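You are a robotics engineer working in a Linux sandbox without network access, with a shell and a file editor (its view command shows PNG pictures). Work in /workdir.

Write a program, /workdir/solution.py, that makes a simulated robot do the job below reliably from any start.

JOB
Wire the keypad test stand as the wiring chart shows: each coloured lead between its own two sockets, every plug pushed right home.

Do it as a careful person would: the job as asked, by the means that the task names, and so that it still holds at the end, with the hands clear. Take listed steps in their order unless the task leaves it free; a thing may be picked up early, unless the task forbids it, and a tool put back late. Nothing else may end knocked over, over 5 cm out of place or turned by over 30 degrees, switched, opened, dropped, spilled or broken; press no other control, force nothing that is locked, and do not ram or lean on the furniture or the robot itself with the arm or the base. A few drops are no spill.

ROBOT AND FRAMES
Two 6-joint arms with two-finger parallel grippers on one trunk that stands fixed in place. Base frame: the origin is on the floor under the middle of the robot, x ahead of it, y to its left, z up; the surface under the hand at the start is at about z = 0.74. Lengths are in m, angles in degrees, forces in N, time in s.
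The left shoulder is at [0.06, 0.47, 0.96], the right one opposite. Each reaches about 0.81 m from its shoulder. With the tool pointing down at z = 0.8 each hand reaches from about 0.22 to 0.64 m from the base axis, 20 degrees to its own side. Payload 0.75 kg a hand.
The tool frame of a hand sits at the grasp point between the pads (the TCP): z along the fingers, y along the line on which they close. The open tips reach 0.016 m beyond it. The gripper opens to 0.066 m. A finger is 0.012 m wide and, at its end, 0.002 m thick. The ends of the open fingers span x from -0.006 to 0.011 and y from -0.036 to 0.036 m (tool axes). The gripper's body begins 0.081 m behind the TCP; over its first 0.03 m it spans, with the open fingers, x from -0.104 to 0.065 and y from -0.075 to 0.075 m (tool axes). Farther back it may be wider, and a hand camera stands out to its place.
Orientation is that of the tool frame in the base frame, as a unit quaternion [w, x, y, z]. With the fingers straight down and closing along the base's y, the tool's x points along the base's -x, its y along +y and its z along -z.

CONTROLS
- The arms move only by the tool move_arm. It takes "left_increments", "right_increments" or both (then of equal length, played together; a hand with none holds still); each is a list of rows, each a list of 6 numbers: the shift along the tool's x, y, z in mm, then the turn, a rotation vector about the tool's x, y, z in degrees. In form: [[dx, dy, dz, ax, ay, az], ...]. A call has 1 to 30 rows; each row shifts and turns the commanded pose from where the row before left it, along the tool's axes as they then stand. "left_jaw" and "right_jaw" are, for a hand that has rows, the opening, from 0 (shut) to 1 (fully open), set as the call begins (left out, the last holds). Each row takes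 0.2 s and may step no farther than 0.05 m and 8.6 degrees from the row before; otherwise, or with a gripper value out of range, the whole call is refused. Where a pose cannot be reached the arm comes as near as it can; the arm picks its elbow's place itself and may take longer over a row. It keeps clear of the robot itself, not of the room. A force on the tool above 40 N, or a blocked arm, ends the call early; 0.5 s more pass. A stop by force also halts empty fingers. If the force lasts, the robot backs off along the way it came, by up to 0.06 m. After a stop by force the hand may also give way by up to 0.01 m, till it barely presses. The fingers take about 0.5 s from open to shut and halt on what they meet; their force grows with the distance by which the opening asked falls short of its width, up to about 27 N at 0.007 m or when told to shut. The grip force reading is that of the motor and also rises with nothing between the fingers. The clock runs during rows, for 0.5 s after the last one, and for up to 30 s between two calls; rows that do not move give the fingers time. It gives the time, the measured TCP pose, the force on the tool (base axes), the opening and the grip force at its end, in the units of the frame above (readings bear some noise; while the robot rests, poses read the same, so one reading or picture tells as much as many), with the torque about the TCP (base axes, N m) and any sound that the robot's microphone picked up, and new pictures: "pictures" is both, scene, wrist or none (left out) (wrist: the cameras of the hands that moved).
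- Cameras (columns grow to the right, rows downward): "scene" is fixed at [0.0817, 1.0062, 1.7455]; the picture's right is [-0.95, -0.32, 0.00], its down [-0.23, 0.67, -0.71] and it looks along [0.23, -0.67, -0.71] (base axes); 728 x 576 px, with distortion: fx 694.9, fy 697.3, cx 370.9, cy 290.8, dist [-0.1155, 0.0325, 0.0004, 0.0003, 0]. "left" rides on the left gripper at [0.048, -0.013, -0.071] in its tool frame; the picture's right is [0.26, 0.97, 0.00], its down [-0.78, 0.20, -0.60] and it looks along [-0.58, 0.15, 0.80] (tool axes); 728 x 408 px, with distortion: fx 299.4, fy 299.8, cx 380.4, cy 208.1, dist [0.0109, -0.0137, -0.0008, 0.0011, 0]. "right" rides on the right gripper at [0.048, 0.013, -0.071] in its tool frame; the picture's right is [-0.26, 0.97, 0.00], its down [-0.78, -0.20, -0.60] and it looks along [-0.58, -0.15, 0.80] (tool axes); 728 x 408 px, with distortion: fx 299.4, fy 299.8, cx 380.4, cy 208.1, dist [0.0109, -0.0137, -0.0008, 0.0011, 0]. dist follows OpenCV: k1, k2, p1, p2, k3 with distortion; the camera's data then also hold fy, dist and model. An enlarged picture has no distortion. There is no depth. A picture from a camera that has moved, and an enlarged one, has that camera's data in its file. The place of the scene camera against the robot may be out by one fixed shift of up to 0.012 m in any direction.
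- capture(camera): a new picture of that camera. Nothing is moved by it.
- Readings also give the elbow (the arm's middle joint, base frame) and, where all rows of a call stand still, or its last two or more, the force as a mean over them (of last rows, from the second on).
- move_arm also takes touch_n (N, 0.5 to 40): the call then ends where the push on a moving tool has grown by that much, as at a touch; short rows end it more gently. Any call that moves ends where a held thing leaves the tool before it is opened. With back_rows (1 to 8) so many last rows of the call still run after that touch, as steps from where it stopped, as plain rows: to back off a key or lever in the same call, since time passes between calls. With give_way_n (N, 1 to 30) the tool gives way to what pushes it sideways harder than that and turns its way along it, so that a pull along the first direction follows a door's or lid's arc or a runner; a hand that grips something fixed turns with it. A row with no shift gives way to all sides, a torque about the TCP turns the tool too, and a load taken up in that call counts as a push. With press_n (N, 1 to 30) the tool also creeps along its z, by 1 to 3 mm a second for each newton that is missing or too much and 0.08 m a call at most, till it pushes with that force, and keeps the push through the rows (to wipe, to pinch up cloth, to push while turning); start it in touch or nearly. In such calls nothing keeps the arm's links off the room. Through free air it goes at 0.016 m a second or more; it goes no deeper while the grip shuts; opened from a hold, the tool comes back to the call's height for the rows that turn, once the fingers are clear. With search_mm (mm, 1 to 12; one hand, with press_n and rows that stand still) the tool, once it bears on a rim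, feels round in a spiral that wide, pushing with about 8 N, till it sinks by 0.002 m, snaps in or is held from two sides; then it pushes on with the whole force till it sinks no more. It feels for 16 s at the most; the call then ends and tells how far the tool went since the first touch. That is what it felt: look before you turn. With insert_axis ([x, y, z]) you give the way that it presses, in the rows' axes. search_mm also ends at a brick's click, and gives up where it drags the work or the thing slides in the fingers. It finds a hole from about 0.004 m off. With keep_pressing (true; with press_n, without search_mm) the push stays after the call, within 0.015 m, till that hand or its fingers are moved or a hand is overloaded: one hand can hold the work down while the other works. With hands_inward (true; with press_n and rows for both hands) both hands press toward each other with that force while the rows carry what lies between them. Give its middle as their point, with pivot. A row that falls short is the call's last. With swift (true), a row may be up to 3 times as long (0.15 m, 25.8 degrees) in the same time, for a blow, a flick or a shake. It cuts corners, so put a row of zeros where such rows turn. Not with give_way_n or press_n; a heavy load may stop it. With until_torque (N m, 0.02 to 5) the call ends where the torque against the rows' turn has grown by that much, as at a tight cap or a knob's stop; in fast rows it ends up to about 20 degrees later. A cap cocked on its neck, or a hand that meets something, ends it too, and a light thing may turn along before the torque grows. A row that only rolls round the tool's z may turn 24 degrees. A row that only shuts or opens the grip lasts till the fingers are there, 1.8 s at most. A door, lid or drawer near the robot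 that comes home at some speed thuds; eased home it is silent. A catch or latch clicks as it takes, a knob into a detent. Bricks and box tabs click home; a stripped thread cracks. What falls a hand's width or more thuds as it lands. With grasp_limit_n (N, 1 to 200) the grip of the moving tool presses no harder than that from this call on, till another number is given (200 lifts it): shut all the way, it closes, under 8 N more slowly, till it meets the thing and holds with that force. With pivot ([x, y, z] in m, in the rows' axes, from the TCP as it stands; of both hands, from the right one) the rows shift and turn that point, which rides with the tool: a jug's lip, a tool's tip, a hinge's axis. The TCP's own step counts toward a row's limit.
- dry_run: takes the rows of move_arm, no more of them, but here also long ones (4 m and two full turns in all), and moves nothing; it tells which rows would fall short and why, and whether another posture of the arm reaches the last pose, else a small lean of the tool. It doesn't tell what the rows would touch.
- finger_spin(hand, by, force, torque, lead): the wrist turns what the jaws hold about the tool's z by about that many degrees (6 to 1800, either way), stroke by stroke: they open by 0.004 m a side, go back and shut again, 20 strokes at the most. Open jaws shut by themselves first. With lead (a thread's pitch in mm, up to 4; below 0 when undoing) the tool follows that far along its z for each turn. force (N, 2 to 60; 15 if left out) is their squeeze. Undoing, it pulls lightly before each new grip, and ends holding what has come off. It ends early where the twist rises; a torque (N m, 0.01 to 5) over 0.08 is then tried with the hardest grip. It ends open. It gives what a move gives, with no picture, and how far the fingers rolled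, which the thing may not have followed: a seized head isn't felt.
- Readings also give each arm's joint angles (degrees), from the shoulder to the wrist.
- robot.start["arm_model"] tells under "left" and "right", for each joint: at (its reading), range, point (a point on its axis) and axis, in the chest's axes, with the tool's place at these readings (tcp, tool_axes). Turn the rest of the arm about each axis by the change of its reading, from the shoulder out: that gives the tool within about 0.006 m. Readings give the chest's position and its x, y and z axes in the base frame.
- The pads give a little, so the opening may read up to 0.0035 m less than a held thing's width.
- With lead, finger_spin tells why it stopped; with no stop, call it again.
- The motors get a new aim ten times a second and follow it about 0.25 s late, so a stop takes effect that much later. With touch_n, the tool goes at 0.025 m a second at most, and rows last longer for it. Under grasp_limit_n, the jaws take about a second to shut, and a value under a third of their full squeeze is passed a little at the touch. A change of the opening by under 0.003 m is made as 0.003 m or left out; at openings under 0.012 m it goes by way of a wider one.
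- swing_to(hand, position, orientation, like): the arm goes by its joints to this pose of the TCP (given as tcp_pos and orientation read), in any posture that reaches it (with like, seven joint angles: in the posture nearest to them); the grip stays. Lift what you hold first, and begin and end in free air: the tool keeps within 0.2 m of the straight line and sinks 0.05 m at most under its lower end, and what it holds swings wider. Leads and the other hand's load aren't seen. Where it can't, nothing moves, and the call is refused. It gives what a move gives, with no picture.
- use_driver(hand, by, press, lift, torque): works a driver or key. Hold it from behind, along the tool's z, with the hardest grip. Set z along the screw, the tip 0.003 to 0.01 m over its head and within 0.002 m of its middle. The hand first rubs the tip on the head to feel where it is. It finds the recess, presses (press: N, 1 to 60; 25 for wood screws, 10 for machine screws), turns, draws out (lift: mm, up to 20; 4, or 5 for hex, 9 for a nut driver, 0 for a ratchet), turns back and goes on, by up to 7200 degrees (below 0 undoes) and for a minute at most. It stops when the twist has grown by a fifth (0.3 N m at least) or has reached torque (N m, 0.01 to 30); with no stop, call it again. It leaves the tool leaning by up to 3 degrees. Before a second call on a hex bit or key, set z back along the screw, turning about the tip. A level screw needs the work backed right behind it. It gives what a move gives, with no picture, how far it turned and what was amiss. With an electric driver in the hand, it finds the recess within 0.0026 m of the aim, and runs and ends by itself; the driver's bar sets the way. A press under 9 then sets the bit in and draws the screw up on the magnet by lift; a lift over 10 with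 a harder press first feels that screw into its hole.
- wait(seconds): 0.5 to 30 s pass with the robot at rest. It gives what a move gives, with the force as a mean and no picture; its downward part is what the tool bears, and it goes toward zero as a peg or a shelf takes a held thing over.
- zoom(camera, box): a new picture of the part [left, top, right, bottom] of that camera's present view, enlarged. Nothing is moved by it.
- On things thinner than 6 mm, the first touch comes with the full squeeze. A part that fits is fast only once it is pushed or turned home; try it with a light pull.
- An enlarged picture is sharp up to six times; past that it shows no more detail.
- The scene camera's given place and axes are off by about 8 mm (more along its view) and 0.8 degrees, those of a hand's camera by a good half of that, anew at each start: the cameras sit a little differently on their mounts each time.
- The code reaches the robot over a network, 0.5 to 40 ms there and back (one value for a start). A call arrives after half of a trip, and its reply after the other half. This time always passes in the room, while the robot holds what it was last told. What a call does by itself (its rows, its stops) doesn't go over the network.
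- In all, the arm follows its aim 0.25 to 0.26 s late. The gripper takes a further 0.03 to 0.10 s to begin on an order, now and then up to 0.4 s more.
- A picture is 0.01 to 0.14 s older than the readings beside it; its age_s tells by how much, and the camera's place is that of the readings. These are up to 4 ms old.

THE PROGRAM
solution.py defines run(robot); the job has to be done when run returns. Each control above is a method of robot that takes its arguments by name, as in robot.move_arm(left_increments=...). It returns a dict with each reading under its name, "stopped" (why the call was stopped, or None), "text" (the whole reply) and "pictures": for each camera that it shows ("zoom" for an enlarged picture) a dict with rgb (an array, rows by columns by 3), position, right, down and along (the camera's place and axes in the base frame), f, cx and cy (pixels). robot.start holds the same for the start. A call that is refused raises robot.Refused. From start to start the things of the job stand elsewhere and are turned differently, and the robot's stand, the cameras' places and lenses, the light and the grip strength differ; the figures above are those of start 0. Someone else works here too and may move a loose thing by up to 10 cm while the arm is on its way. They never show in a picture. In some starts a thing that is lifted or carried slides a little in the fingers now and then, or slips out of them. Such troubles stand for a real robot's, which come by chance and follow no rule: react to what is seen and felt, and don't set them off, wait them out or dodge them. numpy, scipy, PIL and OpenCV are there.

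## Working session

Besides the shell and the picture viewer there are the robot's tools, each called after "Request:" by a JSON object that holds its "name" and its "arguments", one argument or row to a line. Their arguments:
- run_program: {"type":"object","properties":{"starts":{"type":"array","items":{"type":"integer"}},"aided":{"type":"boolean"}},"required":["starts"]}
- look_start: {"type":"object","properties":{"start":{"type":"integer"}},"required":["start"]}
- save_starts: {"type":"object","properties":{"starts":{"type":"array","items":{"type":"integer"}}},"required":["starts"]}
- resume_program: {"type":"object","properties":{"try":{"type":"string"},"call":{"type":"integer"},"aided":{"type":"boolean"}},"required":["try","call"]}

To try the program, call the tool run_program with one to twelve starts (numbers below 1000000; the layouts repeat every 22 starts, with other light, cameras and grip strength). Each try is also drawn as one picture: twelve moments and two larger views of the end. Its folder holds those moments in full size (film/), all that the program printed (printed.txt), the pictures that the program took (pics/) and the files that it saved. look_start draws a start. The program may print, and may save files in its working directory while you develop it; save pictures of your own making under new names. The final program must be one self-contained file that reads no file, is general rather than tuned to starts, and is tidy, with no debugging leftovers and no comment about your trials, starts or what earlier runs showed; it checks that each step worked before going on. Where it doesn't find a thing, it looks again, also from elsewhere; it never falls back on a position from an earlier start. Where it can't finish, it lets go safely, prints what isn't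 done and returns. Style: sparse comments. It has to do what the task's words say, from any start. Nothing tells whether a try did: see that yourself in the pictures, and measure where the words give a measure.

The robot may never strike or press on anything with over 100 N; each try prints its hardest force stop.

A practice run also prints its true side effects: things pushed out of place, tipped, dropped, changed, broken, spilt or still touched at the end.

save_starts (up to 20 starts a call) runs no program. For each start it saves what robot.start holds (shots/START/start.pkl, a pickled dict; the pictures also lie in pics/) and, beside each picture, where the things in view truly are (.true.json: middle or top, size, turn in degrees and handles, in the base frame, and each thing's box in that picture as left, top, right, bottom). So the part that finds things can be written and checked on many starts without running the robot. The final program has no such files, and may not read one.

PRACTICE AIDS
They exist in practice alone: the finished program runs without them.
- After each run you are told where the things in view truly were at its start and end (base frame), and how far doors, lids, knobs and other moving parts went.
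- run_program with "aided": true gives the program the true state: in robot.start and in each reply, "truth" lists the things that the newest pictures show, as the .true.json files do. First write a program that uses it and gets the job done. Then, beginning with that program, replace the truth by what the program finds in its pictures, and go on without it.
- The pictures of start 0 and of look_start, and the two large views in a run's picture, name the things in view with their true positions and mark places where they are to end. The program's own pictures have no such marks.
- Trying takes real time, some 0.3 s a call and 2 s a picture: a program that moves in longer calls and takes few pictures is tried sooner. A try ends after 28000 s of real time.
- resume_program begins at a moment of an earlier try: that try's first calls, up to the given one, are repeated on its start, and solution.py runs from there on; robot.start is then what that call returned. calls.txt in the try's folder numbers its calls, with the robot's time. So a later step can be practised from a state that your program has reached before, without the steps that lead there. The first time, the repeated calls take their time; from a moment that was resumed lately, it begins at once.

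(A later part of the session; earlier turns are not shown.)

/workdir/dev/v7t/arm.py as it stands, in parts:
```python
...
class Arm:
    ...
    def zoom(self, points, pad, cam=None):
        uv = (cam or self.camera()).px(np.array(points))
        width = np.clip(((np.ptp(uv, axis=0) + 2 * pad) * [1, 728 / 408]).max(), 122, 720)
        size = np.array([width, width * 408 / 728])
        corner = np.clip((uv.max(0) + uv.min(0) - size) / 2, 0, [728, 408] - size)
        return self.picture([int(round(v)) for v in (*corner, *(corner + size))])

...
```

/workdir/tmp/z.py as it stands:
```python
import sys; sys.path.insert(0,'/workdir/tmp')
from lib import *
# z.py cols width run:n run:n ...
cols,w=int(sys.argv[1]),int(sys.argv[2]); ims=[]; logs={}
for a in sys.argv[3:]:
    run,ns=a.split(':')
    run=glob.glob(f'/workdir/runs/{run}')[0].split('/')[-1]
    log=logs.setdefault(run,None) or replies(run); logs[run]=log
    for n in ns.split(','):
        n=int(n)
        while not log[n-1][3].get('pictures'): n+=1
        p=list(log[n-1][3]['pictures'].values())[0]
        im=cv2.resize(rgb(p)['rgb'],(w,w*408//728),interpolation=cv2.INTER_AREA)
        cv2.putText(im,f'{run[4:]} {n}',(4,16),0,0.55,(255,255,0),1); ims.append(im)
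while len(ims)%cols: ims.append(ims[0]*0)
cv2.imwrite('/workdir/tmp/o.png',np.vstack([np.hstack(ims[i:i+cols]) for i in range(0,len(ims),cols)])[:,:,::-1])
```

```bash
cd /workdir && sed -n 430,500p runs/020_start54/say.txt | cut -c1-260
```

```text
===== green [2] call 213
left t 262.0 move 9 q [ 24. -23. 124.  -2.  79.  24.] mm [-2.3 -1.2  2.1] F [ 1.9 -1.7  1.1] open 0.0244
right t 264.1 move 7 q [48. 28. 72.  2. 83. 51.] mm [-3.   1.2  0.4] F [-2.3 -3.2 -0.4] open 0.0658
   plugs green [(1.15, [-0.058, -0.136], -25)]
   options [(2.68, [-0.043, -0.142], 2, 'right', 15, False)]
right t 266.0 move 3 q [ 46.  41.  47.  12. 104.  51.] mm [-0.3  1.1  1.9] F [-4.2 -4.6 -2.1] open 0.0658
   plugs green [(1.16, [-0.058, -0.134], -25)]
   pinned? yellow 0.12309999999999999
right t 267.2 move 1 q [ 46.  41.  47.  12. 104.  51.] mm [-0.3  1.1  1.8] F [0.9 0.1 1.2] open 0.0658
   plugs green [(1.16, [-0.057, -0.135], -25)]
   TOW [-0.042 -0.142  0.006] cover 0.1281 call 217 (np.float64(7.93), 'right', array([-0.164, -0.069,  0.002]), -45, 8, array([-0.177, -0.021,  0.017]), array([-0.073, -0.118,  0.006]), -43)
right t 273.8 move 9 q [ 60.  46.  67.  -7.  72. 111.] mm [0.8 1.5 2.1] F [-0.2  1.   1. ] open 0.0398
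   cord -1.214306433183765e-17 0.86052364
right t 275.2 creep 4 mm [0.4 0.5 1.3] F [-0.1 -0.6  0.3] open 0.0176
right t 276.3 creep 3 mm [-0.3 -0.  -0.1] F [1.2 0.3 1. ] open 0.0176
   closed 0.0025 32.7 [-0.2419 -0.2089 -0.9466]
right t 278.9 move 6 q [ 63.  54.  53.  -7.  78. 111.] mm [-0.5  0.8  0.4] F [-2.9 -5.7  0. ] open 0.0022
right t 279.9 move 2 q [ 63.  57.  53.  -7.  75. 111.] mm [0.6 1.2 1.3] F [0.3 0.5 0.1] open 0.0022
right t 281.0 creep 3 mm [0.6 0.9 1. ] F [0.3 0.2 1.9] open 0.0022
right t 283.2 move 7 q [ 63.  52.  47.  -7.  86. 111.] mm [ 2.6 -1.2 -5.1] F [ 0.5  0.  -1.2] open 0.0241

===== green [2] call 225
right t 285.3 move 7 q [ 44.  50.  31.  12. 112.  51.] mm [ 2.1 -0.   6. ] F [-3.  -3.6 -0.9] open 0.0655
   plugs green [(1.17, [-0.082, -0.106], -45)]
   options [(1.6, [-0.07, -0.118], 2, 'left', 25, True)]
right t 287.1 move 3 q [60. 33. 65.  2. 85. 62.] mm [-3.2 -0.8 -4.4] F [2.6 3.9 0.3] open 0.0655
   plugs green [(1.18, [-0.082, -0.108], -45)]
   pinned? yellow 0.0581
right t 288.2 move 1 q [59. 33. 65.  1. 86. 62.] mm [-1.4 -1.9 -1.8] F [ 0.1 -1.3 -1.2] open 0.0655
   plugs green [(1.19, [-0.083, -0.107], -45)]
   TOW [-0.072 -0.119  0.006] cover 0.053099999999999994 call 228 (np.float64(2.02), 'right', array([-0.14 , -0.056,  0.002]), -33, 8, array([-0.235, -0.001,  0.017]), array([-0.158, -0.053,  0.006]), -34)
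right t 294.1 move 7 q [58. 49. 60. -7. 74. 97.] mm [-0.4 -0.1  2.5] F [ 0.1 -0.2  0.5] open 0.0395
   cord 0.001999999999999986 0.8674043
right t 295.4 creep 4 mm [-2.  -0.7 -1.5] F [-1.4 -1.1  0.7] open 0.0176
right t 296.6 creep 3 mm [0.9 1.3 0.9] F [-3.8 -3.9  1.1] open 0.0176
   closed 0.0 26.6 [1.4718 1.7964 0.287 ]
right t 298.4 creep 2 mm [-0.2 -3.5 -6.8] F [ 2.2  4.8 -1.2] open 0.0179
right t 299.8 creep 4 mm [-0.2  1.8  6.7] F [-0.8 -0.3  1.2] open 0.0179
right t 300.5 creep 1 mm [-0.2  1.7  3.7] F [-3.3 -5.4  6. ] open 0.0185
   closed 0.0 25.9 [0.3975 2.06   2.7634]
right t 302.4 creep 2 mm [ -0.2  -3.8 -10.3] F [ 3.9  5.2 -1. ] open 0.0179
right t 303.5 creep 3 mm [0.5 2.6 6.6] F [-1.7 -4.2  0.7] open 0.0179
right t 304.6 creep 3 mm [0.5 1.7 3. ] F [0.7 1.4 8. ] open 0.0179
   closed 0.0 26.0 [-0.1349  0.1824  1.7467]
TROUBLE the green cord was missed 
right t 307.9 move 8 q [58. 47. 57. -7. 79. 97.] mm [-1.5 -2.5 -5.7] F [ 0.6 -0.2 -3.4] open 0.0241

===== green [2] call 241
right t 309.7 move 5 q [53. 30. 69.  1. 84. 57.] mm [-2.2 -1.7 -2.8] F [ 2.7  3.3 -0.6] open 0.0655
   plugs green [(1.24, [-0.082, -0.111], -30)]
   options [(1.73, [-0.068, -0.119], 2, 'left', 25, True)]
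right t 312.1 move 7 q [ 22. -22. 124.   2.  80.  25.] mm [-4.8  0.8 -2.1] F [1.4 0.  1.1] open 0.0655
left t 315.6 move 14 q [ 62.  55.  54. -19.  52.  40.] mm [ 3.   2.5 -2.8] F [-1.9  4.3  1.5] open 0.0395
   plugs green [(1.24, [-0.082, -0.11], -30)]
   lying Fit(count=np.int64(146), share=np.float64(0.8390804597701149), origin=array([-0.0697, -0.1172,  0.0044]), axis=array([ 0.8665, -0.499 , -0.0134]))
   pick [-0.0697 -0.1172  0.0044] [ 0.867 -0.499 -0.013] ahead 0.000 0.028 crowd 0.00 -> 0.00
left t 318.8 creep 3 mm [ 0.5 -1.2  0.5] F [-1.3  3.4  0.7] open 0.0274
left t 319.9 creep 3 mm [-1.5  1.4  0. ] F [-3.6  5.9  2.4] open 0.0274
   closed 0.0109 32.6 [ 0.7659  2.0481 -0.6057]
  #249 move_arm ['stopped in row 13 (left hand): the force on the tool passed its limit at 43 N (the readings are from after the stop); the commanded pose is now the measured one']
PUT BACK
left t 325.6 move 6 q [ 61.  56.  52. -19.  55.  40.] mm [  5.5  15.9 -14.4] F [-3.4  5.1  0.3] open 0.0109
left t 326.8 move 3 q [ 60.  62.  47. -19.  54.  38.] mm [ 2.3 10.6 -8.6] F [-3.7  5.7  1.8] open 0.0109
left t 327.9 creep 3 mm [4.9 3.7 3.1] F [-4.   7.4  6.3] open 0.0109
RESYNC [ 0.6 -1.5 -0.1  0.1 -1.4 -0. ]
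left t 330.1 move 7 q [ 61.  52.  54. -18.  58.  38.] mm [  2.9  11.3 -17.8] F [ 0.1 -0.2 -1.7] open 0.0238
TROUBLE stopped in row 13 (left hand): the force on the tool passed its limit at 43 N (the readings are from after the stop); the commanded pose is now the measured one 
left t 331.6 move 5 q [ 62.  45.  58. -18.  60.  38.] mm [ 0.6  0.1 -0.2] F [ 0.8 -2.  -0.8] open 0.0238

===== green [2] call 254
left t 334.2 move 10 q [ 23. -22. 124.  -1.  79.  22.] mm [ 1.4 -1.   3.2] F [ 1.5 -2.2  0.6] open 0.0238
```

```bash
cd /workdir && python tmp/z.py 2 728 020_start54:228,229,243,254 020_start57:48,52; sed -n 103,128p runs/020_start57/say.txt | cut -c1-260
```

```text
===== red [0] call 48
left t 64.8 move 5 q [ 20.  -1. 113.   4.  83.  18.] mm [-0.6  0.6  1.9] F [ 2.6 -0.7 -0.3] open 0.0661
   plugs red [(1.15, [-0.118, 0.225], 20)]
   options [(0.65, [-0.102, 0.231], 0, 'left', 10, True)]
left t 67.6 move 8 q [ 28.   7. 138. -15.  30.  59.] mm [-0.5  1.2 -0.4] F [ 0.8 -1.4  0.6] open 0.0399
   plugs red [(1.14, [-0.117, 0.217], 20)]
   lying Fit(count=np.int64(122), share=np.float64(0.9384615384615385), origin=array([-0.0994,  0.2227,  0.002 ]), axis=array([ 0.9518,  0.3067, -0.0056]))
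   pick [-0.0994  0.2227  0.002 ] [ 0.952  0.307 -0.006] ahead -0.007 0.028 crowd 0.29 -> 0.22
left t 70.0 move 6 q [ 28.  -8. 121.   6.  81.  26.] mm [-0.3 -0.2  0.5] F [ 0.5 -0.3 -0.8] open 0.0661
   plugs red [(1.15, [-0.116, 0.225], 20)]
   TOW [-0.101  0.23   0.006] cover 0 call 52 (np.float64(2.44), 'left', array([-0.177,  0.197,  0.002]), 32, 8, array([-0.177,  0.117,  0.017]), array([-0.137,  0.19 ,  0.006]), 62)
left t 77.4 move 9 q [ 40.   4. 141. -15.  34.  82.] mm [-0.1 -0.6  1.3] F [ 0.8 -0.7  2. ] open 0.0399
   cord -0.007000000000000006 0.90658927
left t 78.6 creep 3 mm [ 0.2 -0.1  0. ] F [-2.9  1.6  1.4] open 0.0179
left t 79.7 creep 3 mm [ 2.2 -0.5  0.1] F [-2.4  1.1  1.3] open 0.0179
   closed 0.0 25.4 [ 2.6605 -0.8029 -0.6505]
left t 81.6 creep 2 mm [-1.4  1.1 -1.2] F [ 1.4 -1.7 -1.9] open 0.0179
left t 83.0 creep 4 mm [-0.2 -2.1  2. ] F [-5.7  0.7  8.8] open 0.0179
   closed 0.0 25.9 [ 2.2597 -2.8967  0.3572]
left t 84.8 creep 2 mm [-2.1  2.8 -0.3] F [ 0.7 -0.7 -1.6] open 0.0179
left t 86.2 creep 4 mm [ 0.9 -0.7  1.7] F [-6.8  2.9 11.9] open 0.0182
   closed 0.0 23.1 [-0.1706  1.5742  0.8576]
TROUBLE the red cord was missed 
left t 90.3 move 8 q [ 39.  -3. 137. -12.  45.  78.] mm [2.1 1.2 0.5] F [ 0.8 -0.1 -2.2] open 0.0239

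===== red [0] call 63
```

View /workdir/tmp/o.png

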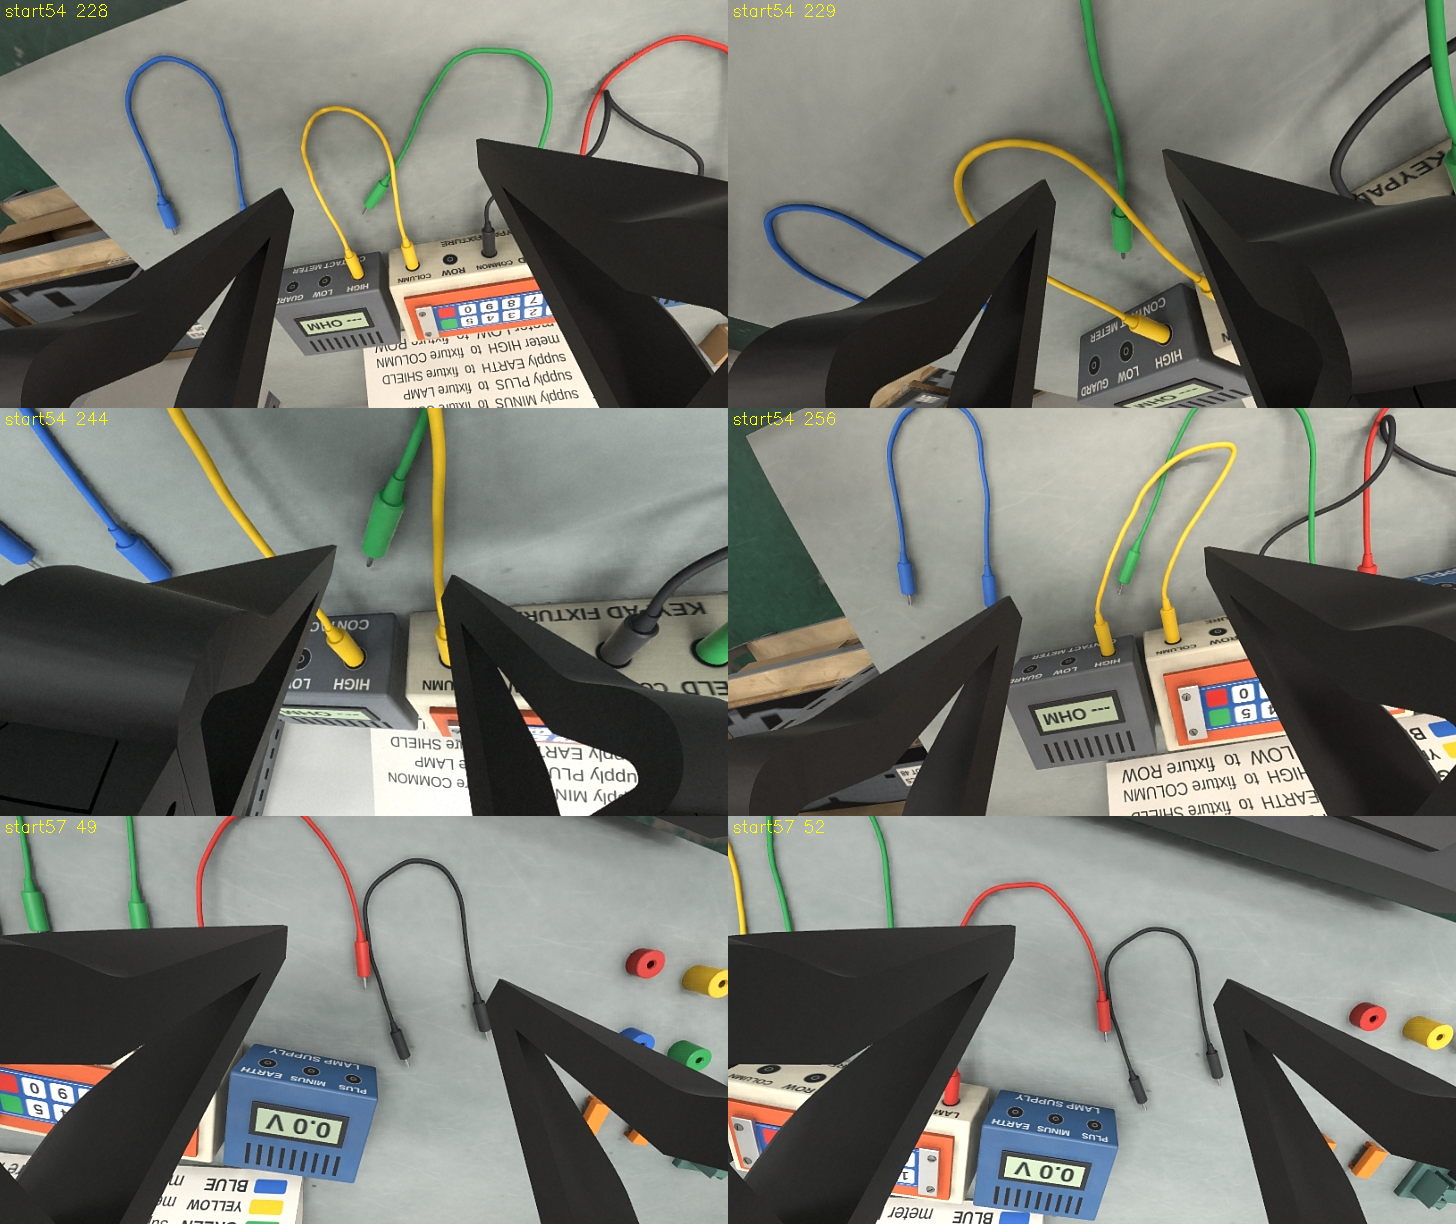

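```bash
cd /workdir && sed -n 228,236p runs/020_start54/calls.txt | cut -c1-150; sed -n 52,58p runs/020_start57/calls.txt | cut -c1-150; cat > solution.py <<'E'
def run(robot):
    s = robot.start
    hand = 'left' if s['left_tcp_pos'][2] < s['right_tcp_pos'][2] else 'right'
    robot.zoom(camera=hand, box=[250, 40, 530, 240])
    r = robot.move_arm(**{hand + '_increments': [[0] * 6], hand + '_jaw': 0})
    print(r[hand + '_opening'], r[hand + '_grasp_force'])
    robot.zoom(camera=hand, box=[250, 40, 530, 240])
E
```

```text
228 288.2 s move_arm
229 294.1 s move_arm
230 295.4 s move_arm
231 296.6 s move_arm
232 297.5 s move_arm
233 298.4 s move_arm
234 299.8 s move_arm
235 300.5 s move_arm
236 301.4 s move_arm
52 70.0 s move_arm
53 77.4 s move_arm
54 78.6 s move_arm
55 79.7 s move_arm
56 80.7 s move_arm
57 81.6 s move_arm
58 83.0 s move_arm
```

Request:
{"name": "resume_program", "arguments": {
  "try": "020_start57",
  "call": 55
}}

```text
start 57: the program ran to its end; ended at 81 s after 3 calls; force stops 0; side effects: ts red lead is still touched; picture: runs/023_start57/film.png
truly, at the start (base frame, m): black test lead middle [0.307, 0.394, 0.743]; black plug middle [0.372, 0.486, 0.746], turned -56.0 degrees; black plug middle [0.422, 0.411, 0.746], turned -56.0 degrees; red test lead middle [0.253, 0.283, 0.743]; red plug middle [0.344, 0.35, 0.746], turned -77.0 degrees; red plug middle [0.365, 0.263, 0.746], turned -77.0 degrees; green test lead middle [0.26, 0.093, 0.743]; green plug middle [0.358, 0.151, 0.746], turned -83.0 degrees; green plug middle [0.37, 0.062, 0.746], turned -83.0 degrees; yellow test lead middle [0.295, -0.034, 0.743]; yellow plug middle [0.397, 0.017, 0.746], turned -87.0 degrees; yellow plug middle [0.402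, -0.073, 0.746], turned -87.0 degrees; blue test lead middle [0.295, -0.156, 0.743]; blue plug middle [0.407, -0.132, 0.746], turned -101.0 degrees; blue plug middle [0.39, -0.22, 0.746], turned -101.0 degrees; wiring chart middle [0.743, 0.141, 0.873], turned -82.0 degrees
truly, at the end (base frame, m): black test lead middle [0.307, 0.394, 0.743]; black plug middle [0.372, 0.486, 0.746], turned -56.0 degrees; black plug middle [0.422, 0.411, 0.746], turned -56.0 degrees; red test lead middle [0.3, 0.251, 0.752]; red plug middle [0.343, 0.353, 0.746], turned -66.0 degrees; red plug middle [0.44, 0.219, 0.776], turned -91.0 degrees; green test lead middle [0.26, 0.093, 0.743]; green plug middle [0.358, 0.151, 0.746], turned -83.0 degrees; green plug middle [0.37, 0.062, 0.746], turned -83.0 degrees; yellow test lead middle [0.295, -0.034, 0.743]; yellow plug middle [0.397, 0.017, 0.746], turned -87.0 degrees; yellow plug middle [0.402, -0.073, 0.746], turned -87.0 degrees; blue test lead middle [0.295, -0.156, 0.743]; blue plug middle [0.407, -0.132, 0.746], turned -101.0 degrees; blue plug middle [0.39, -0.22, 0.746], turned -101.0 degrees; red test weight middle [0.28, 0.625, 0.748], turned -90.0 degrees
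0.0 26.4
```

Request:
{"name": "resume_program", "arguments": {
  "try": "020_start54",
  "call": 231
}}

```text
start 54: the program ran to its end; ended at 298 s after 3 calls; force stops 0; side effects: ts green lead is still touched; picture: runs/024_start54/film.png
truly, at the start (base frame, m): black test lead middle [0.253, 0.344, 0.743]; black plug middle [0.365, 0.36, 0.746], turned -105.0 degrees; black plug middle [0.342, 0.274, 0.746], turned -105.0 degrees; red test lead middle [0.345, 0.193, 0.743]; red plug middle [0.453, 0.226, 0.746], turned -96.0 degrees; red plug middle [0.444, 0.137, 0.746], turned -96.0 degrees; green test lead middle [0.341, -0.069, 0.743]; green plug middle [0.44, -0.013, 0.746], turned -84.0 degrees; green plug middle [0.449, -0.102, 0.746], turned -84.0 degrees; yellow test lead middle [0.251, -0.094, 0.743]; yellow plug middle [0.357, -0.061, 0.747], turned -91.0 degrees; yellow plug middle [0.356, -0.13, 0.746], turned -89.0 degrees; blue test lead middle [0.308, -0.228, 0.743]; blue plug middle [0.423, -0.222, 0.746], turned -107.0 degrees; blue plug middle [0.39, -0.305, 0.746], turned -111.0 degrees; red test weight middle [0.33, 0.525, 0.748], turned -90.0 degrees
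truly, at the end (base frame, m): black test lead middle [0.41, 0.133, 0.769]; black plug middle [0.49, 0.035, 0.776], turned -91.0 degrees; black plug middle [0.49, 0.225, 0.776], turned -89.0 degrees; red test lead middle [0.391, 0.192, 0.757]; red plug middle [0.49, 0.267, 0.776], turned -90.0 degrees; red plug middle [0.49, 0.119, 0.776], turned -90.0 degrees; green test lead middle [0.367, 0.044, 0.755]; green plug middle [0.49, 0.077, 0.776], turned -90.0 degrees; green plug middle [0.422, -0.071, 0.746], turned -136.0 degrees; yellow test lead middle [0.387, -0.084, 0.759]; yellow plug middle [0.49, -0.049, 0.776], turned -90.0 degrees; yellow plug middle [0.49, -0.113, 0.776], turned -90.0 degrees; blue test lead middle [0.308, -0.228, 0.743]; blue plug middle [0.39, -0.305, 0.746], turned -111.0 degrees; red test weight middle [0.33, 0.525, 0.748], turned -90.0 degrees; yellow test weight middle [0.33, 0.595, 0.754], turned -90.0 degrees
0.0 25.3
```

```bash
cd /workdir && ls runs/023_start57/pics runs/024_start54/pics | tail -20; python - <<'E'
import cv2,glob,numpy as np
ims=[cv2.imread(f) for r in ('023_start57','024_start54') for f in sorted(glob.glob(f'/workdir/runs/{r}/pics/*zoom*.png'))[-2:]]
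ims=[cv2.resize(i,(700,500)) for i in ims]
cv2.imwrite('/workdir/tmp/o.png',np.vstack([np.hstack(ims[:2]),np.hstack(ims[2:])]))
E
```

```text
runs/023_start57/pics:
069_zoom.json
069_zoom.png
071_zoom.json
071_zoom.png

runs/024_start54/pics:
269_zoom.json
269_zoom.png
271_zoom.json
271_zoom.png
```

View /workdir/tmp/o.png

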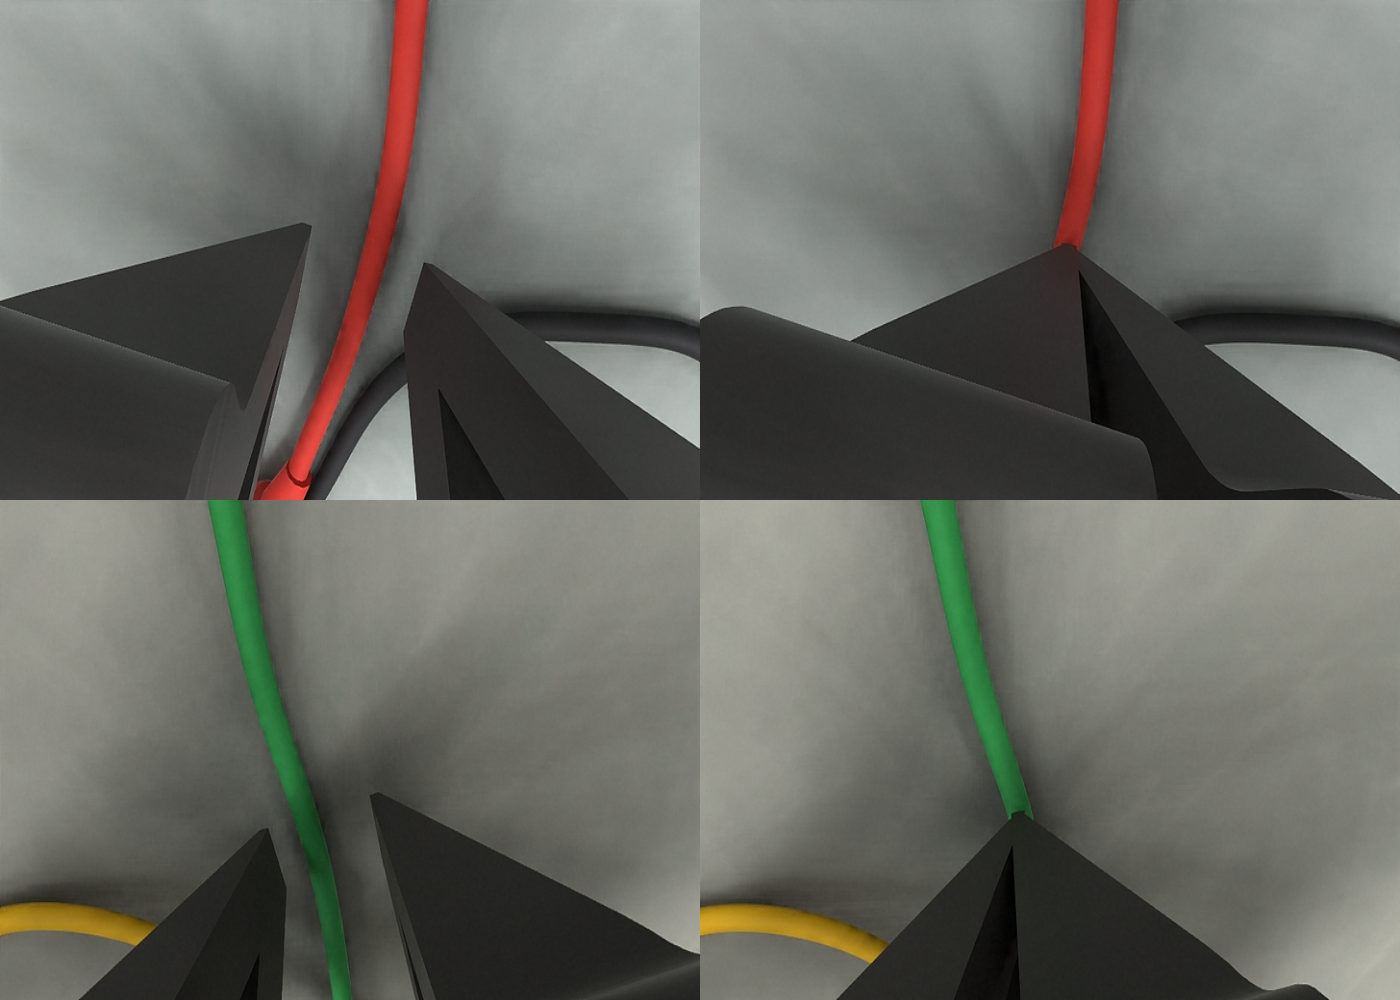

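```bash
cd /workdir && cat > solution.py <<'E'
def run(robot):
    s = robot.start
    hand = 'left' if s['left_tcp_pos'][2] < s['right_tcp_pos'][2] else 'right'
    r = robot.move_arm(**{hand + '_increments': [[0] * 6], hand + '_jaw': 0})
    print(r[hand + '_opening'], r[hand + '_grasp_force'])
    r = robot.move_arm(**{hand + '_increments': [[0, 0, -5, 0, 0, 0]] * 2})
    print(r[hand + '_opening'], r[hand + '_grasp_force'])
    robot.zoom(camera=hand, box=[250, 40, 530, 240])
    r = robot.move_arm(**{hand + '_increments': [[0, 0, -15, 0, 0, 0]] * 2})
    print(r[hand + '_opening'], r[hand + '_grasp_force'])
    robot.zoom(camera=hand, box=[250, 40, 530, 240])
E
```

```text
(no output)
```

Request:
{"name": "resume_program", "arguments": {
  "try": "020_start57",
  "call": 55
}}

```text
start 57: the program ran to its end; ended at 83 s after 5 calls; force stops 0; side effects: none; picture: runs/025_start57/film.png
truly, at the start (base frame, m): black test lead middle [0.307, 0.394, 0.743]; black plug middle [0.372, 0.486, 0.746], turned -56.0 degrees; black plug middle [0.422, 0.411, 0.746], turned -56.0 degrees; red test lead middle [0.253, 0.283, 0.743]; red plug middle [0.344, 0.35, 0.746], turned -77.0 degrees; red plug middle [0.365, 0.263, 0.746], turned -77.0 degrees; green test lead middle [0.26, 0.093, 0.743]; green plug middle [0.358, 0.151, 0.746], turned -83.0 degrees; green plug middle [0.37, 0.062, 0.746], turned -83.0 degrees; yellow test lead middle [0.295, -0.034, 0.743]; yellow plug middle [0.397, 0.017, 0.746], turned -87.0 degrees; yellow plug middle [0.402, -0.073, 0.746], turned -87.0 degrees; blue test lead middle [0.295, -0.156, 0.743]; blue plug middle [0.407, -0.132, 0.746], turned -101.0 degrees; blue plug middle [0.39, -0.22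, 0.746], turned -101.0 degrees; wiring chart middle [0.743, 0.141, 0.873], turned -82.0 degrees
truly, at the end (base frame, m): black test lead middle [0.307, 0.394, 0.743]; black plug middle [0.372, 0.486, 0.746], turned -56.0 degrees; black plug middle [0.422, 0.411, 0.746], turned -56.0 degrees; red test lead middle [0.303, 0.245, 0.752]; red plug middle [0.343, 0.353, 0.746], turned -57.0 degrees; red plug middle [0.44, 0.219, 0.776], turned -91.0 degrees; green test lead middle [0.26, 0.093, 0.743]; green plug middle [0.358, 0.151, 0.746], turned -83.0 degrees; green plug middle [0.37, 0.062, 0.746], turned -83.0 degrees; yellow test lead middle [0.295, -0.034, 0.743]; yellow plug middle [0.397, 0.017, 0.746], turned -87.0 degrees; yellow plug middle [0.402, -0.073, 0.746], turned -87.0 degrees; blue test lead middle [0.295, -0.156, 0.743]; blue plug middle [0.407, -0.132, 0.746], turned -101.0 degrees; blue plug middle [0.39, -0.22, 0.746], turned -101.0 degrees; red test weight middle [0.28, 0.625, 0.748], turned -90.0 degrees
0.0 25.7
0.0 25.7
0.0 26.3
```

Request:
{"name": "resume_program", "arguments": {
  "try": "020_start54",
  "call": 231
}}

```text
start 54: the program ran to its end; ended at 299 s after 5 calls; force stops 0; side effects: none; picture: runs/026_start54/film.png
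truly, at the start (base frame, m): black test lead middle [0.253, 0.344, 0.743]; black plug middle [0.365, 0.36, 0.746], turned -105.0 degrees; black plug middle [0.342, 0.274, 0.746], turned -105.0 degrees; red test lead middle [0.345, 0.193, 0.743]; red plug middle [0.453, 0.226, 0.746], turned -96.0 degrees; red plug middle [0.444, 0.137, 0.746], turned -96.0 degrees; green test lead middle [0.341, -0.069, 0.743]; green plug middle [0.44, -0.013, 0.746], turned -84.0 degrees; green plug middle [0.449, -0.102, 0.746], turned -84.0 degrees; yellow test lead middle [0.251, -0.094, 0.743]; yellow plug middle [0.357, -0.061, 0.747], turned -91.0 degrees; yellow plug middle [0.356, -0.13, 0.746], turned -89.0 degrees; blue test lead middle [0.308, -0.228, 0.743]; blue plug middle [0.423, -0.222, 0.746], turned -107.0 degrees; blue plug middle [0.39, -0.305, 0.746], turned -111.0 degrees; red test weight middle [0.33, 0.525, 0.748], turned -90.0 degrees
truly, at the end (base frame, m): black test lead middle [0.41, 0.133, 0.769]; black plug middle [0.49, 0.035, 0.776], turned -91.0 degrees; black plug middle [0.49, 0.225, 0.776], turned -89.0 degrees; red test lead middle [0.391, 0.192, 0.757]; red plug middle [0.49, 0.267, 0.776], turned -90.0 degrees; red plug middle [0.49, 0.119, 0.776], turned -90.0 degrees; green test lead middle [0.366, 0.042, 0.755]; green plug middle [0.49, 0.077, 0.776], turned -90.0 degrees; green plug middle [0.423, -0.071, 0.746], turned -134.0 degrees; yellow test lead middle [0.387, -0.084, 0.759]; yellow plug middle [0.49, -0.049, 0.776], turned -90.0 degrees; yellow plug middle [0.49, -0.113, 0.776], turned -90.0 degrees; blue test lead middle [0.308, -0.228, 0.743]; blue plug middle [0.39, -0.305, 0.746], turned -111.0 degrees; red test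 weight middle [0.33, 0.525, 0.748], turned -90.0 degrees; yellow test weight middle [0.33, 0.595, 0.754], turned -90.0 degrees
0.0 26.0
0.0 25.8
0.0 25.9
```

```bash
cd /workdir && cat > solution.py <<'E'
def run(robot):
    s = robot.start
    hand = 'left' if s['left_tcp_pos'][2] < s['right_tcp_pos'][2] else 'right'
    r = robot.move_arm(**{hand + '_increments': [[0] * 6], hand + '_jaw': 0.0015 / 0.066})
    print(r[hand + '_opening'], r[hand + '_grasp_force'])
    r = robot.move_arm(**{hand + '_increments': [[0, 0, -5, 0, 0, 0]] * 2})
    print(r[hand + '_opening'], r[hand + '_grasp_force'])
    r = robot.move_arm(**{hand + '_increments': [[0, 0, -15, 0, 0, 0]] * 2})
    print(r[hand + '_opening'], r[hand + '_grasp_force'])
    robot.zoom(camera=hand, box=[250, 40, 530, 240])
E
```

```text
(no output)
```

Request:
{"name": "resume_program", "arguments": {
  "try": "020_start57",
  "call": 55
}}

```text
start 57: the program ran to its end; ended at 83 s after 4 calls; force stops 0; side effects: none; picture: runs/027_start57/film.png
truly, at the start (base frame, m): black test lead middle [0.307, 0.394, 0.743]; black plug middle [0.372, 0.486, 0.746], turned -56.0 degrees; black plug middle [0.422, 0.411, 0.746], turned -56.0 degrees; red test lead middle [0.253, 0.283, 0.743]; red plug middle [0.344, 0.35, 0.746], turned -77.0 degrees; red plug middle [0.365, 0.263, 0.746], turned -77.0 degrees; green test lead middle [0.26, 0.093, 0.743]; green plug middle [0.358, 0.151, 0.746], turned -83.0 degrees; green plug middle [0.37, 0.062, 0.746], turned -83.0 degrees; yellow test lead middle [0.295, -0.034, 0.743]; yellow plug middle [0.397, 0.017, 0.746], turned -87.0 degrees; yellow plug middle [0.402, -0.073, 0.746], turned -87.0 degrees; blue test lead middle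 [0.295, -0.156, 0.743]; blue plug middle [0.407, -0.132, 0.746], turned -101.0 degrees; blue plug middle [0.39, -0.22, 0.746], turned -101.0 degrees; wiring chart middle [0.743, 0.141, 0.873], turned -82.0 degrees
truly, at the end (base frame, m): black test lead middle [0.307, 0.394, 0.743]; black plug middle [0.372, 0.486, 0.746], turned -56.0 degrees; black plug middle [0.422, 0.411, 0.746], turned -56.0 degrees; red test lead middle [0.303, 0.245, 0.752]; red plug middle [0.343, 0.353, 0.746], turned -57.0 degrees; red plug middle [0.44, 0.219, 0.776], turned -91.0 degrees; green test lead middle [0.26, 0.093, 0.743]; green plug middle [0.358, 0.151, 0.746], turned -83.0 degrees; green plug middle [0.37, 0.062, 0.746], turned -83.0 degrees; yellow test lead middle [0.295, -0.034, 0.743]; yellow plug middle [0.397, 0.017, 0.746], turned -87.0 degrees; yellow plug middle [0.402, -0.073, 0.746], turned -87.0 degrees; blue test lead middle [0.295, -0.156, 0.743]; blue plug middle [0.407, -0.132, 0.746], turned -101.0 degrees; blue plug middle [0.39, -0.22, 0.746], turned -101.0 degrees; red test weight middle [0.28, 0.625, 0.748], turned -90.0 degrees
0.0023 0.9
0.0019 0.0
0.0019 0.1
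```

```bash
cd /workdir && cat > solution.py <<'E'
def run(robot):
    s = robot.start
    hand = 'left' if s['left_tcp_pos'][2] < s['right_tcp_pos'][2] else 'right'
    for k in range(7):
        r = robot.move_arm(**{hand + '_increments': [[0] * 6], hand + '_jaw': 0})
        print('closed', r[hand + '_opening'], r[hand + '_grasp_force'], r[hand + '_tcp_pos'], r[hand + '_contact_force'])
        r = robot.move_arm(**{hand + '_increments': [[0] * 6, [0] * 6, [0, 0, 1.5, 0, 0, 0]], hand + '_jaw': 0.018 / 0.066})
        print('   down', r[hand + '_tcp_pos'], r[hand + '_contact_force'])
E
```

```text
(no output)
```

Request:
{"name": "resume_program", "arguments": {
  "try": "020_start57",
  "call": 55
}}

```text
start 57: the program ran to its end; ended at 99 s after 14 calls; force stops 1, the hardest at 47 N; side effects: ts red lead is still touched; picture: runs/028_start57/film.png
truly, at the start (base frame, m): black test lead middle [0.307, 0.394, 0.743]; black plug middle [0.372, 0.486, 0.746], turned -56.0 degrees; black plug middle [0.422, 0.411, 0.746], turned -56.0 degrees; red test lead middle [0.253, 0.283, 0.743]; red plug middle [0.344, 0.35, 0.746], turned -77.0 degrees; red plug middle [0.365, 0.263, 0.746], turned -77.0 degrees; green test lead middle [0.26, 0.093, 0.743]; green plug middle [0.358, 0.151, 0.746], turned -83.0 degrees; green plug middle [0.37, 0.062, 0.746], turned -83.0 degrees; yellow test lead middle [0.295, -0.034, 0.743]; yellow plug middle [0.397, 0.017, 0.746], turned -87.0 degrees; yellow plug middle [0.402, -0.073, 0.746], turned -87.0 degrees; blue test lead middle [0.295, -0.156, 0.743]; blue plug middle [0.407, -0.132, 0.746], turned -101.0 degrees; blue plug middle [0.39, -0.22, 0.746], turned -101.0 degrees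; wiring chart middle [0.743, 0.141, 0.873], turned -82.0 degrees
truly, at the end (base frame, m): black test lead middle [0.307, 0.395, 0.743]; black plug middle [0.372, 0.486, 0.746], turned -56.0 degrees; black plug middle [0.422, 0.411, 0.746], turned -57.0 degrees; red test lead middle [0.306, 0.243, 0.754]; red plug middle [0.346, 0.355, 0.746], turned -52.0 degrees; red plug middle [0.44, 0.219, 0.776], turned -90.0 degrees; green test lead middle [0.26, 0.093, 0.743]; green plug middle [0.358, 0.151, 0.746], turned -83.0 degrees; green plug middle [0.37, 0.062, 0.746], turned -83.0 degrees; yellow test lead middle [0.295, -0.034, 0.743]; yellow plug middle [0.397, 0.017, 0.746], turned -87.0 degrees; yellow plug middle [0.402, -0.073, 0.746], turned -87.0 degrees; blue test lead middle [0.295, -0.156, 0.743]; blue plug middle [0.407, -0.132, 0.746], turned -101.0 degrees; blue plug middle [0.39, -0.22, 0.746], turned -101.0 degrees; red test weight middle [0.28, 0.625, 0.748], turned -90.0 degrees
closed 0.0 25.7 [0.2893, 0.3237, 0.7605] [-2.0, 1.7, 5.3]
   down [0.2898, 0.3244, 0.7604] [-5.5, 1.3, 8.5]
closed 0.0 23.0 [0.2925, 0.3216, 0.7608] [-1.5, -0.6, 5.3]
   down [0.2931, 0.3212, 0.7606] [-2.6, 0.5, 6.1]
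closed 0.0 25.7 [0.2945, 0.3197, 0.7606] [-1.1, -0.8, 6.6]
   down [0.2949, 0.3196, 0.7598] [-1.9, -0.7, 10.3]
closed 0.0 25.8 [0.2968, 0.3174, 0.7604] [-0.4, -1.4, 11.1]
   down [0.2972, 0.3171, 0.7597] [-1.0, -1.5, 11.4]
closed 0.0 25.5 [0.299, 0.3152, 0.7602] [-0.5, -4.7, 10.9]
   down [0.2954, 0.3216, 0.7588] [-9.3, 1.9, 25.4]
closed 0.0 25.3 [0.2993, 0.3152, 0.7598] [-0.9, -2.1, 18.0]
   down [0.2952, 0.3219, 0.7586] [-8.7, 5.0, 32.6]
closed 0.0 25.9 [0.2995, 0.315, 0.7592] [-3.0, 0.0, 22.2]
   down [0.2957, 0.321, 0.76] [-0.6, 0.3, 6.3]
```

Request:
{"name": "resume_program", "arguments": {
  "try": "020_start54",
  "call": 231
}}

```text
start 54: the program ran to its end; ended at 312 s after 14 calls; force stops 0; side effects: none; picture: runs/029_start54/film.png
truly, at the start (base frame, m): black test lead middle [0.253, 0.344, 0.743]; black plug middle [0.365, 0.36, 0.746], turned -105.0 degrees; black plug middle [0.342, 0.274, 0.746], turned -105.0 degrees; red test lead middle [0.345, 0.193, 0.743]; red plug middle [0.453, 0.226, 0.746], turned -96.0 degrees; red plug middle [0.444, 0.137, 0.746], turned -96.0 degrees; green test lead middle [0.341, -0.069, 0.743]; green plug middle [0.44, -0.013, 0.746], turned -84.0 degrees; green plug middle [0.449, -0.102, 0.746], turned -84.0 degrees; yellow test lead middle [0.251, -0.094, 0.743]; yellow plug middle [0.357, -0.061, 0.747], turned -91.0 degrees; yellow plug middle [0.356, -0.13, 0.746], turned -89.0 degrees; blue test lead middle [0.308, -0.228, 0.743]; blue plug middle [0.423, -0.222, 0.746], turned -107.0 degrees; blue plug middle [0.39, -0.305, 0.746], turned -111.0 degrees; red test weight middle [0.33, 0.525, 0.748], turned -90.0 degrees
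truly, at the end (base frame, m): black test lead middle [0.41, 0.133, 0.769]; black plug middle [0.49, 0.035, 0.776], turned -91.0 degrees; black plug middle [0.49, 0.225, 0.776], turned -89.0 degrees; red test lead middle [0.391, 0.192, 0.757]; red plug middle [0.49, 0.267, 0.776], turned -90.0 degrees; red plug middle [0.49, 0.119, 0.776], turned -90.0 degrees; green test lead middle [0.365, 0.04, 0.754]; green plug middle [0.49, 0.077, 0.776], turned -90.0 degrees; green plug middle [0.426, -0.07, 0.746], turned -127.0 degrees; yellow test lead middle [0.387, -0.084, 0.759]; yellow plug middle [0.49, -0.049, 0.776], turned -90.0 degrees; yellow plug middle [0.49, -0.113, 0.776], turned -90.0 degrees; blue test lead middle [0.308, -0.228, 0.743]; blue plug middle [0.423, -0.222, 0.746], turned -107.0 degrees; blue plug middle [0.39, -0.305, 0.746], turned -111.0 degrees; red test weight middle [0.33, 0.525, 0.748], turned -90.0 degrees
closed 0.0 26.0 [0.3728, -0.0248, 0.7607] [-1.8, -2.3, 3.0]
   down [0.3741, -0.0234, 0.7606] [-1.1, 0.6, 3.2]
closed 0.0 25.4 [0.3741, -0.0237, 0.7607] [-2.3, -1.2, 2.7]
   down [0.3745, -0.0239, 0.7608] [-3.4, -3.0, 3.2]
closed 0.0 25.6 [0.3748, -0.0243, 0.7606] [-2.2, -3.5, 3.7]
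   down [0.3755, -0.0226, 0.7604] [0.1, 1.3, 4.5]
closed 0.0 25.6 [0.3756, -0.0227, 0.7604] [-0.4, -0.8, 5.0]
   down [0.3764, -0.0217, 0.7607] [-0.5, 2.2, 5.3]
closed 0.0 25.5 [0.3757, -0.023, 0.7603] [-2.5, -2.9, 4.4]
   down [0.3763, -0.0222, 0.7604] [-0.9, -1.8, 5.3]
closed 0.0 25.7 [0.3765, -0.0218, 0.7595] [0.9, 1.2, 2.6]
   down [0.3765, -0.0219, 0.7594] [-2.2, -2.5, 6.2]
closed 0.0 26.2 [0.3764, -0.0222, 0.7569] [0.0, 2.0, 7.8]
   down [0.3776, -0.0207, 0.7574] [2.0, 4.4, 6.9]
```

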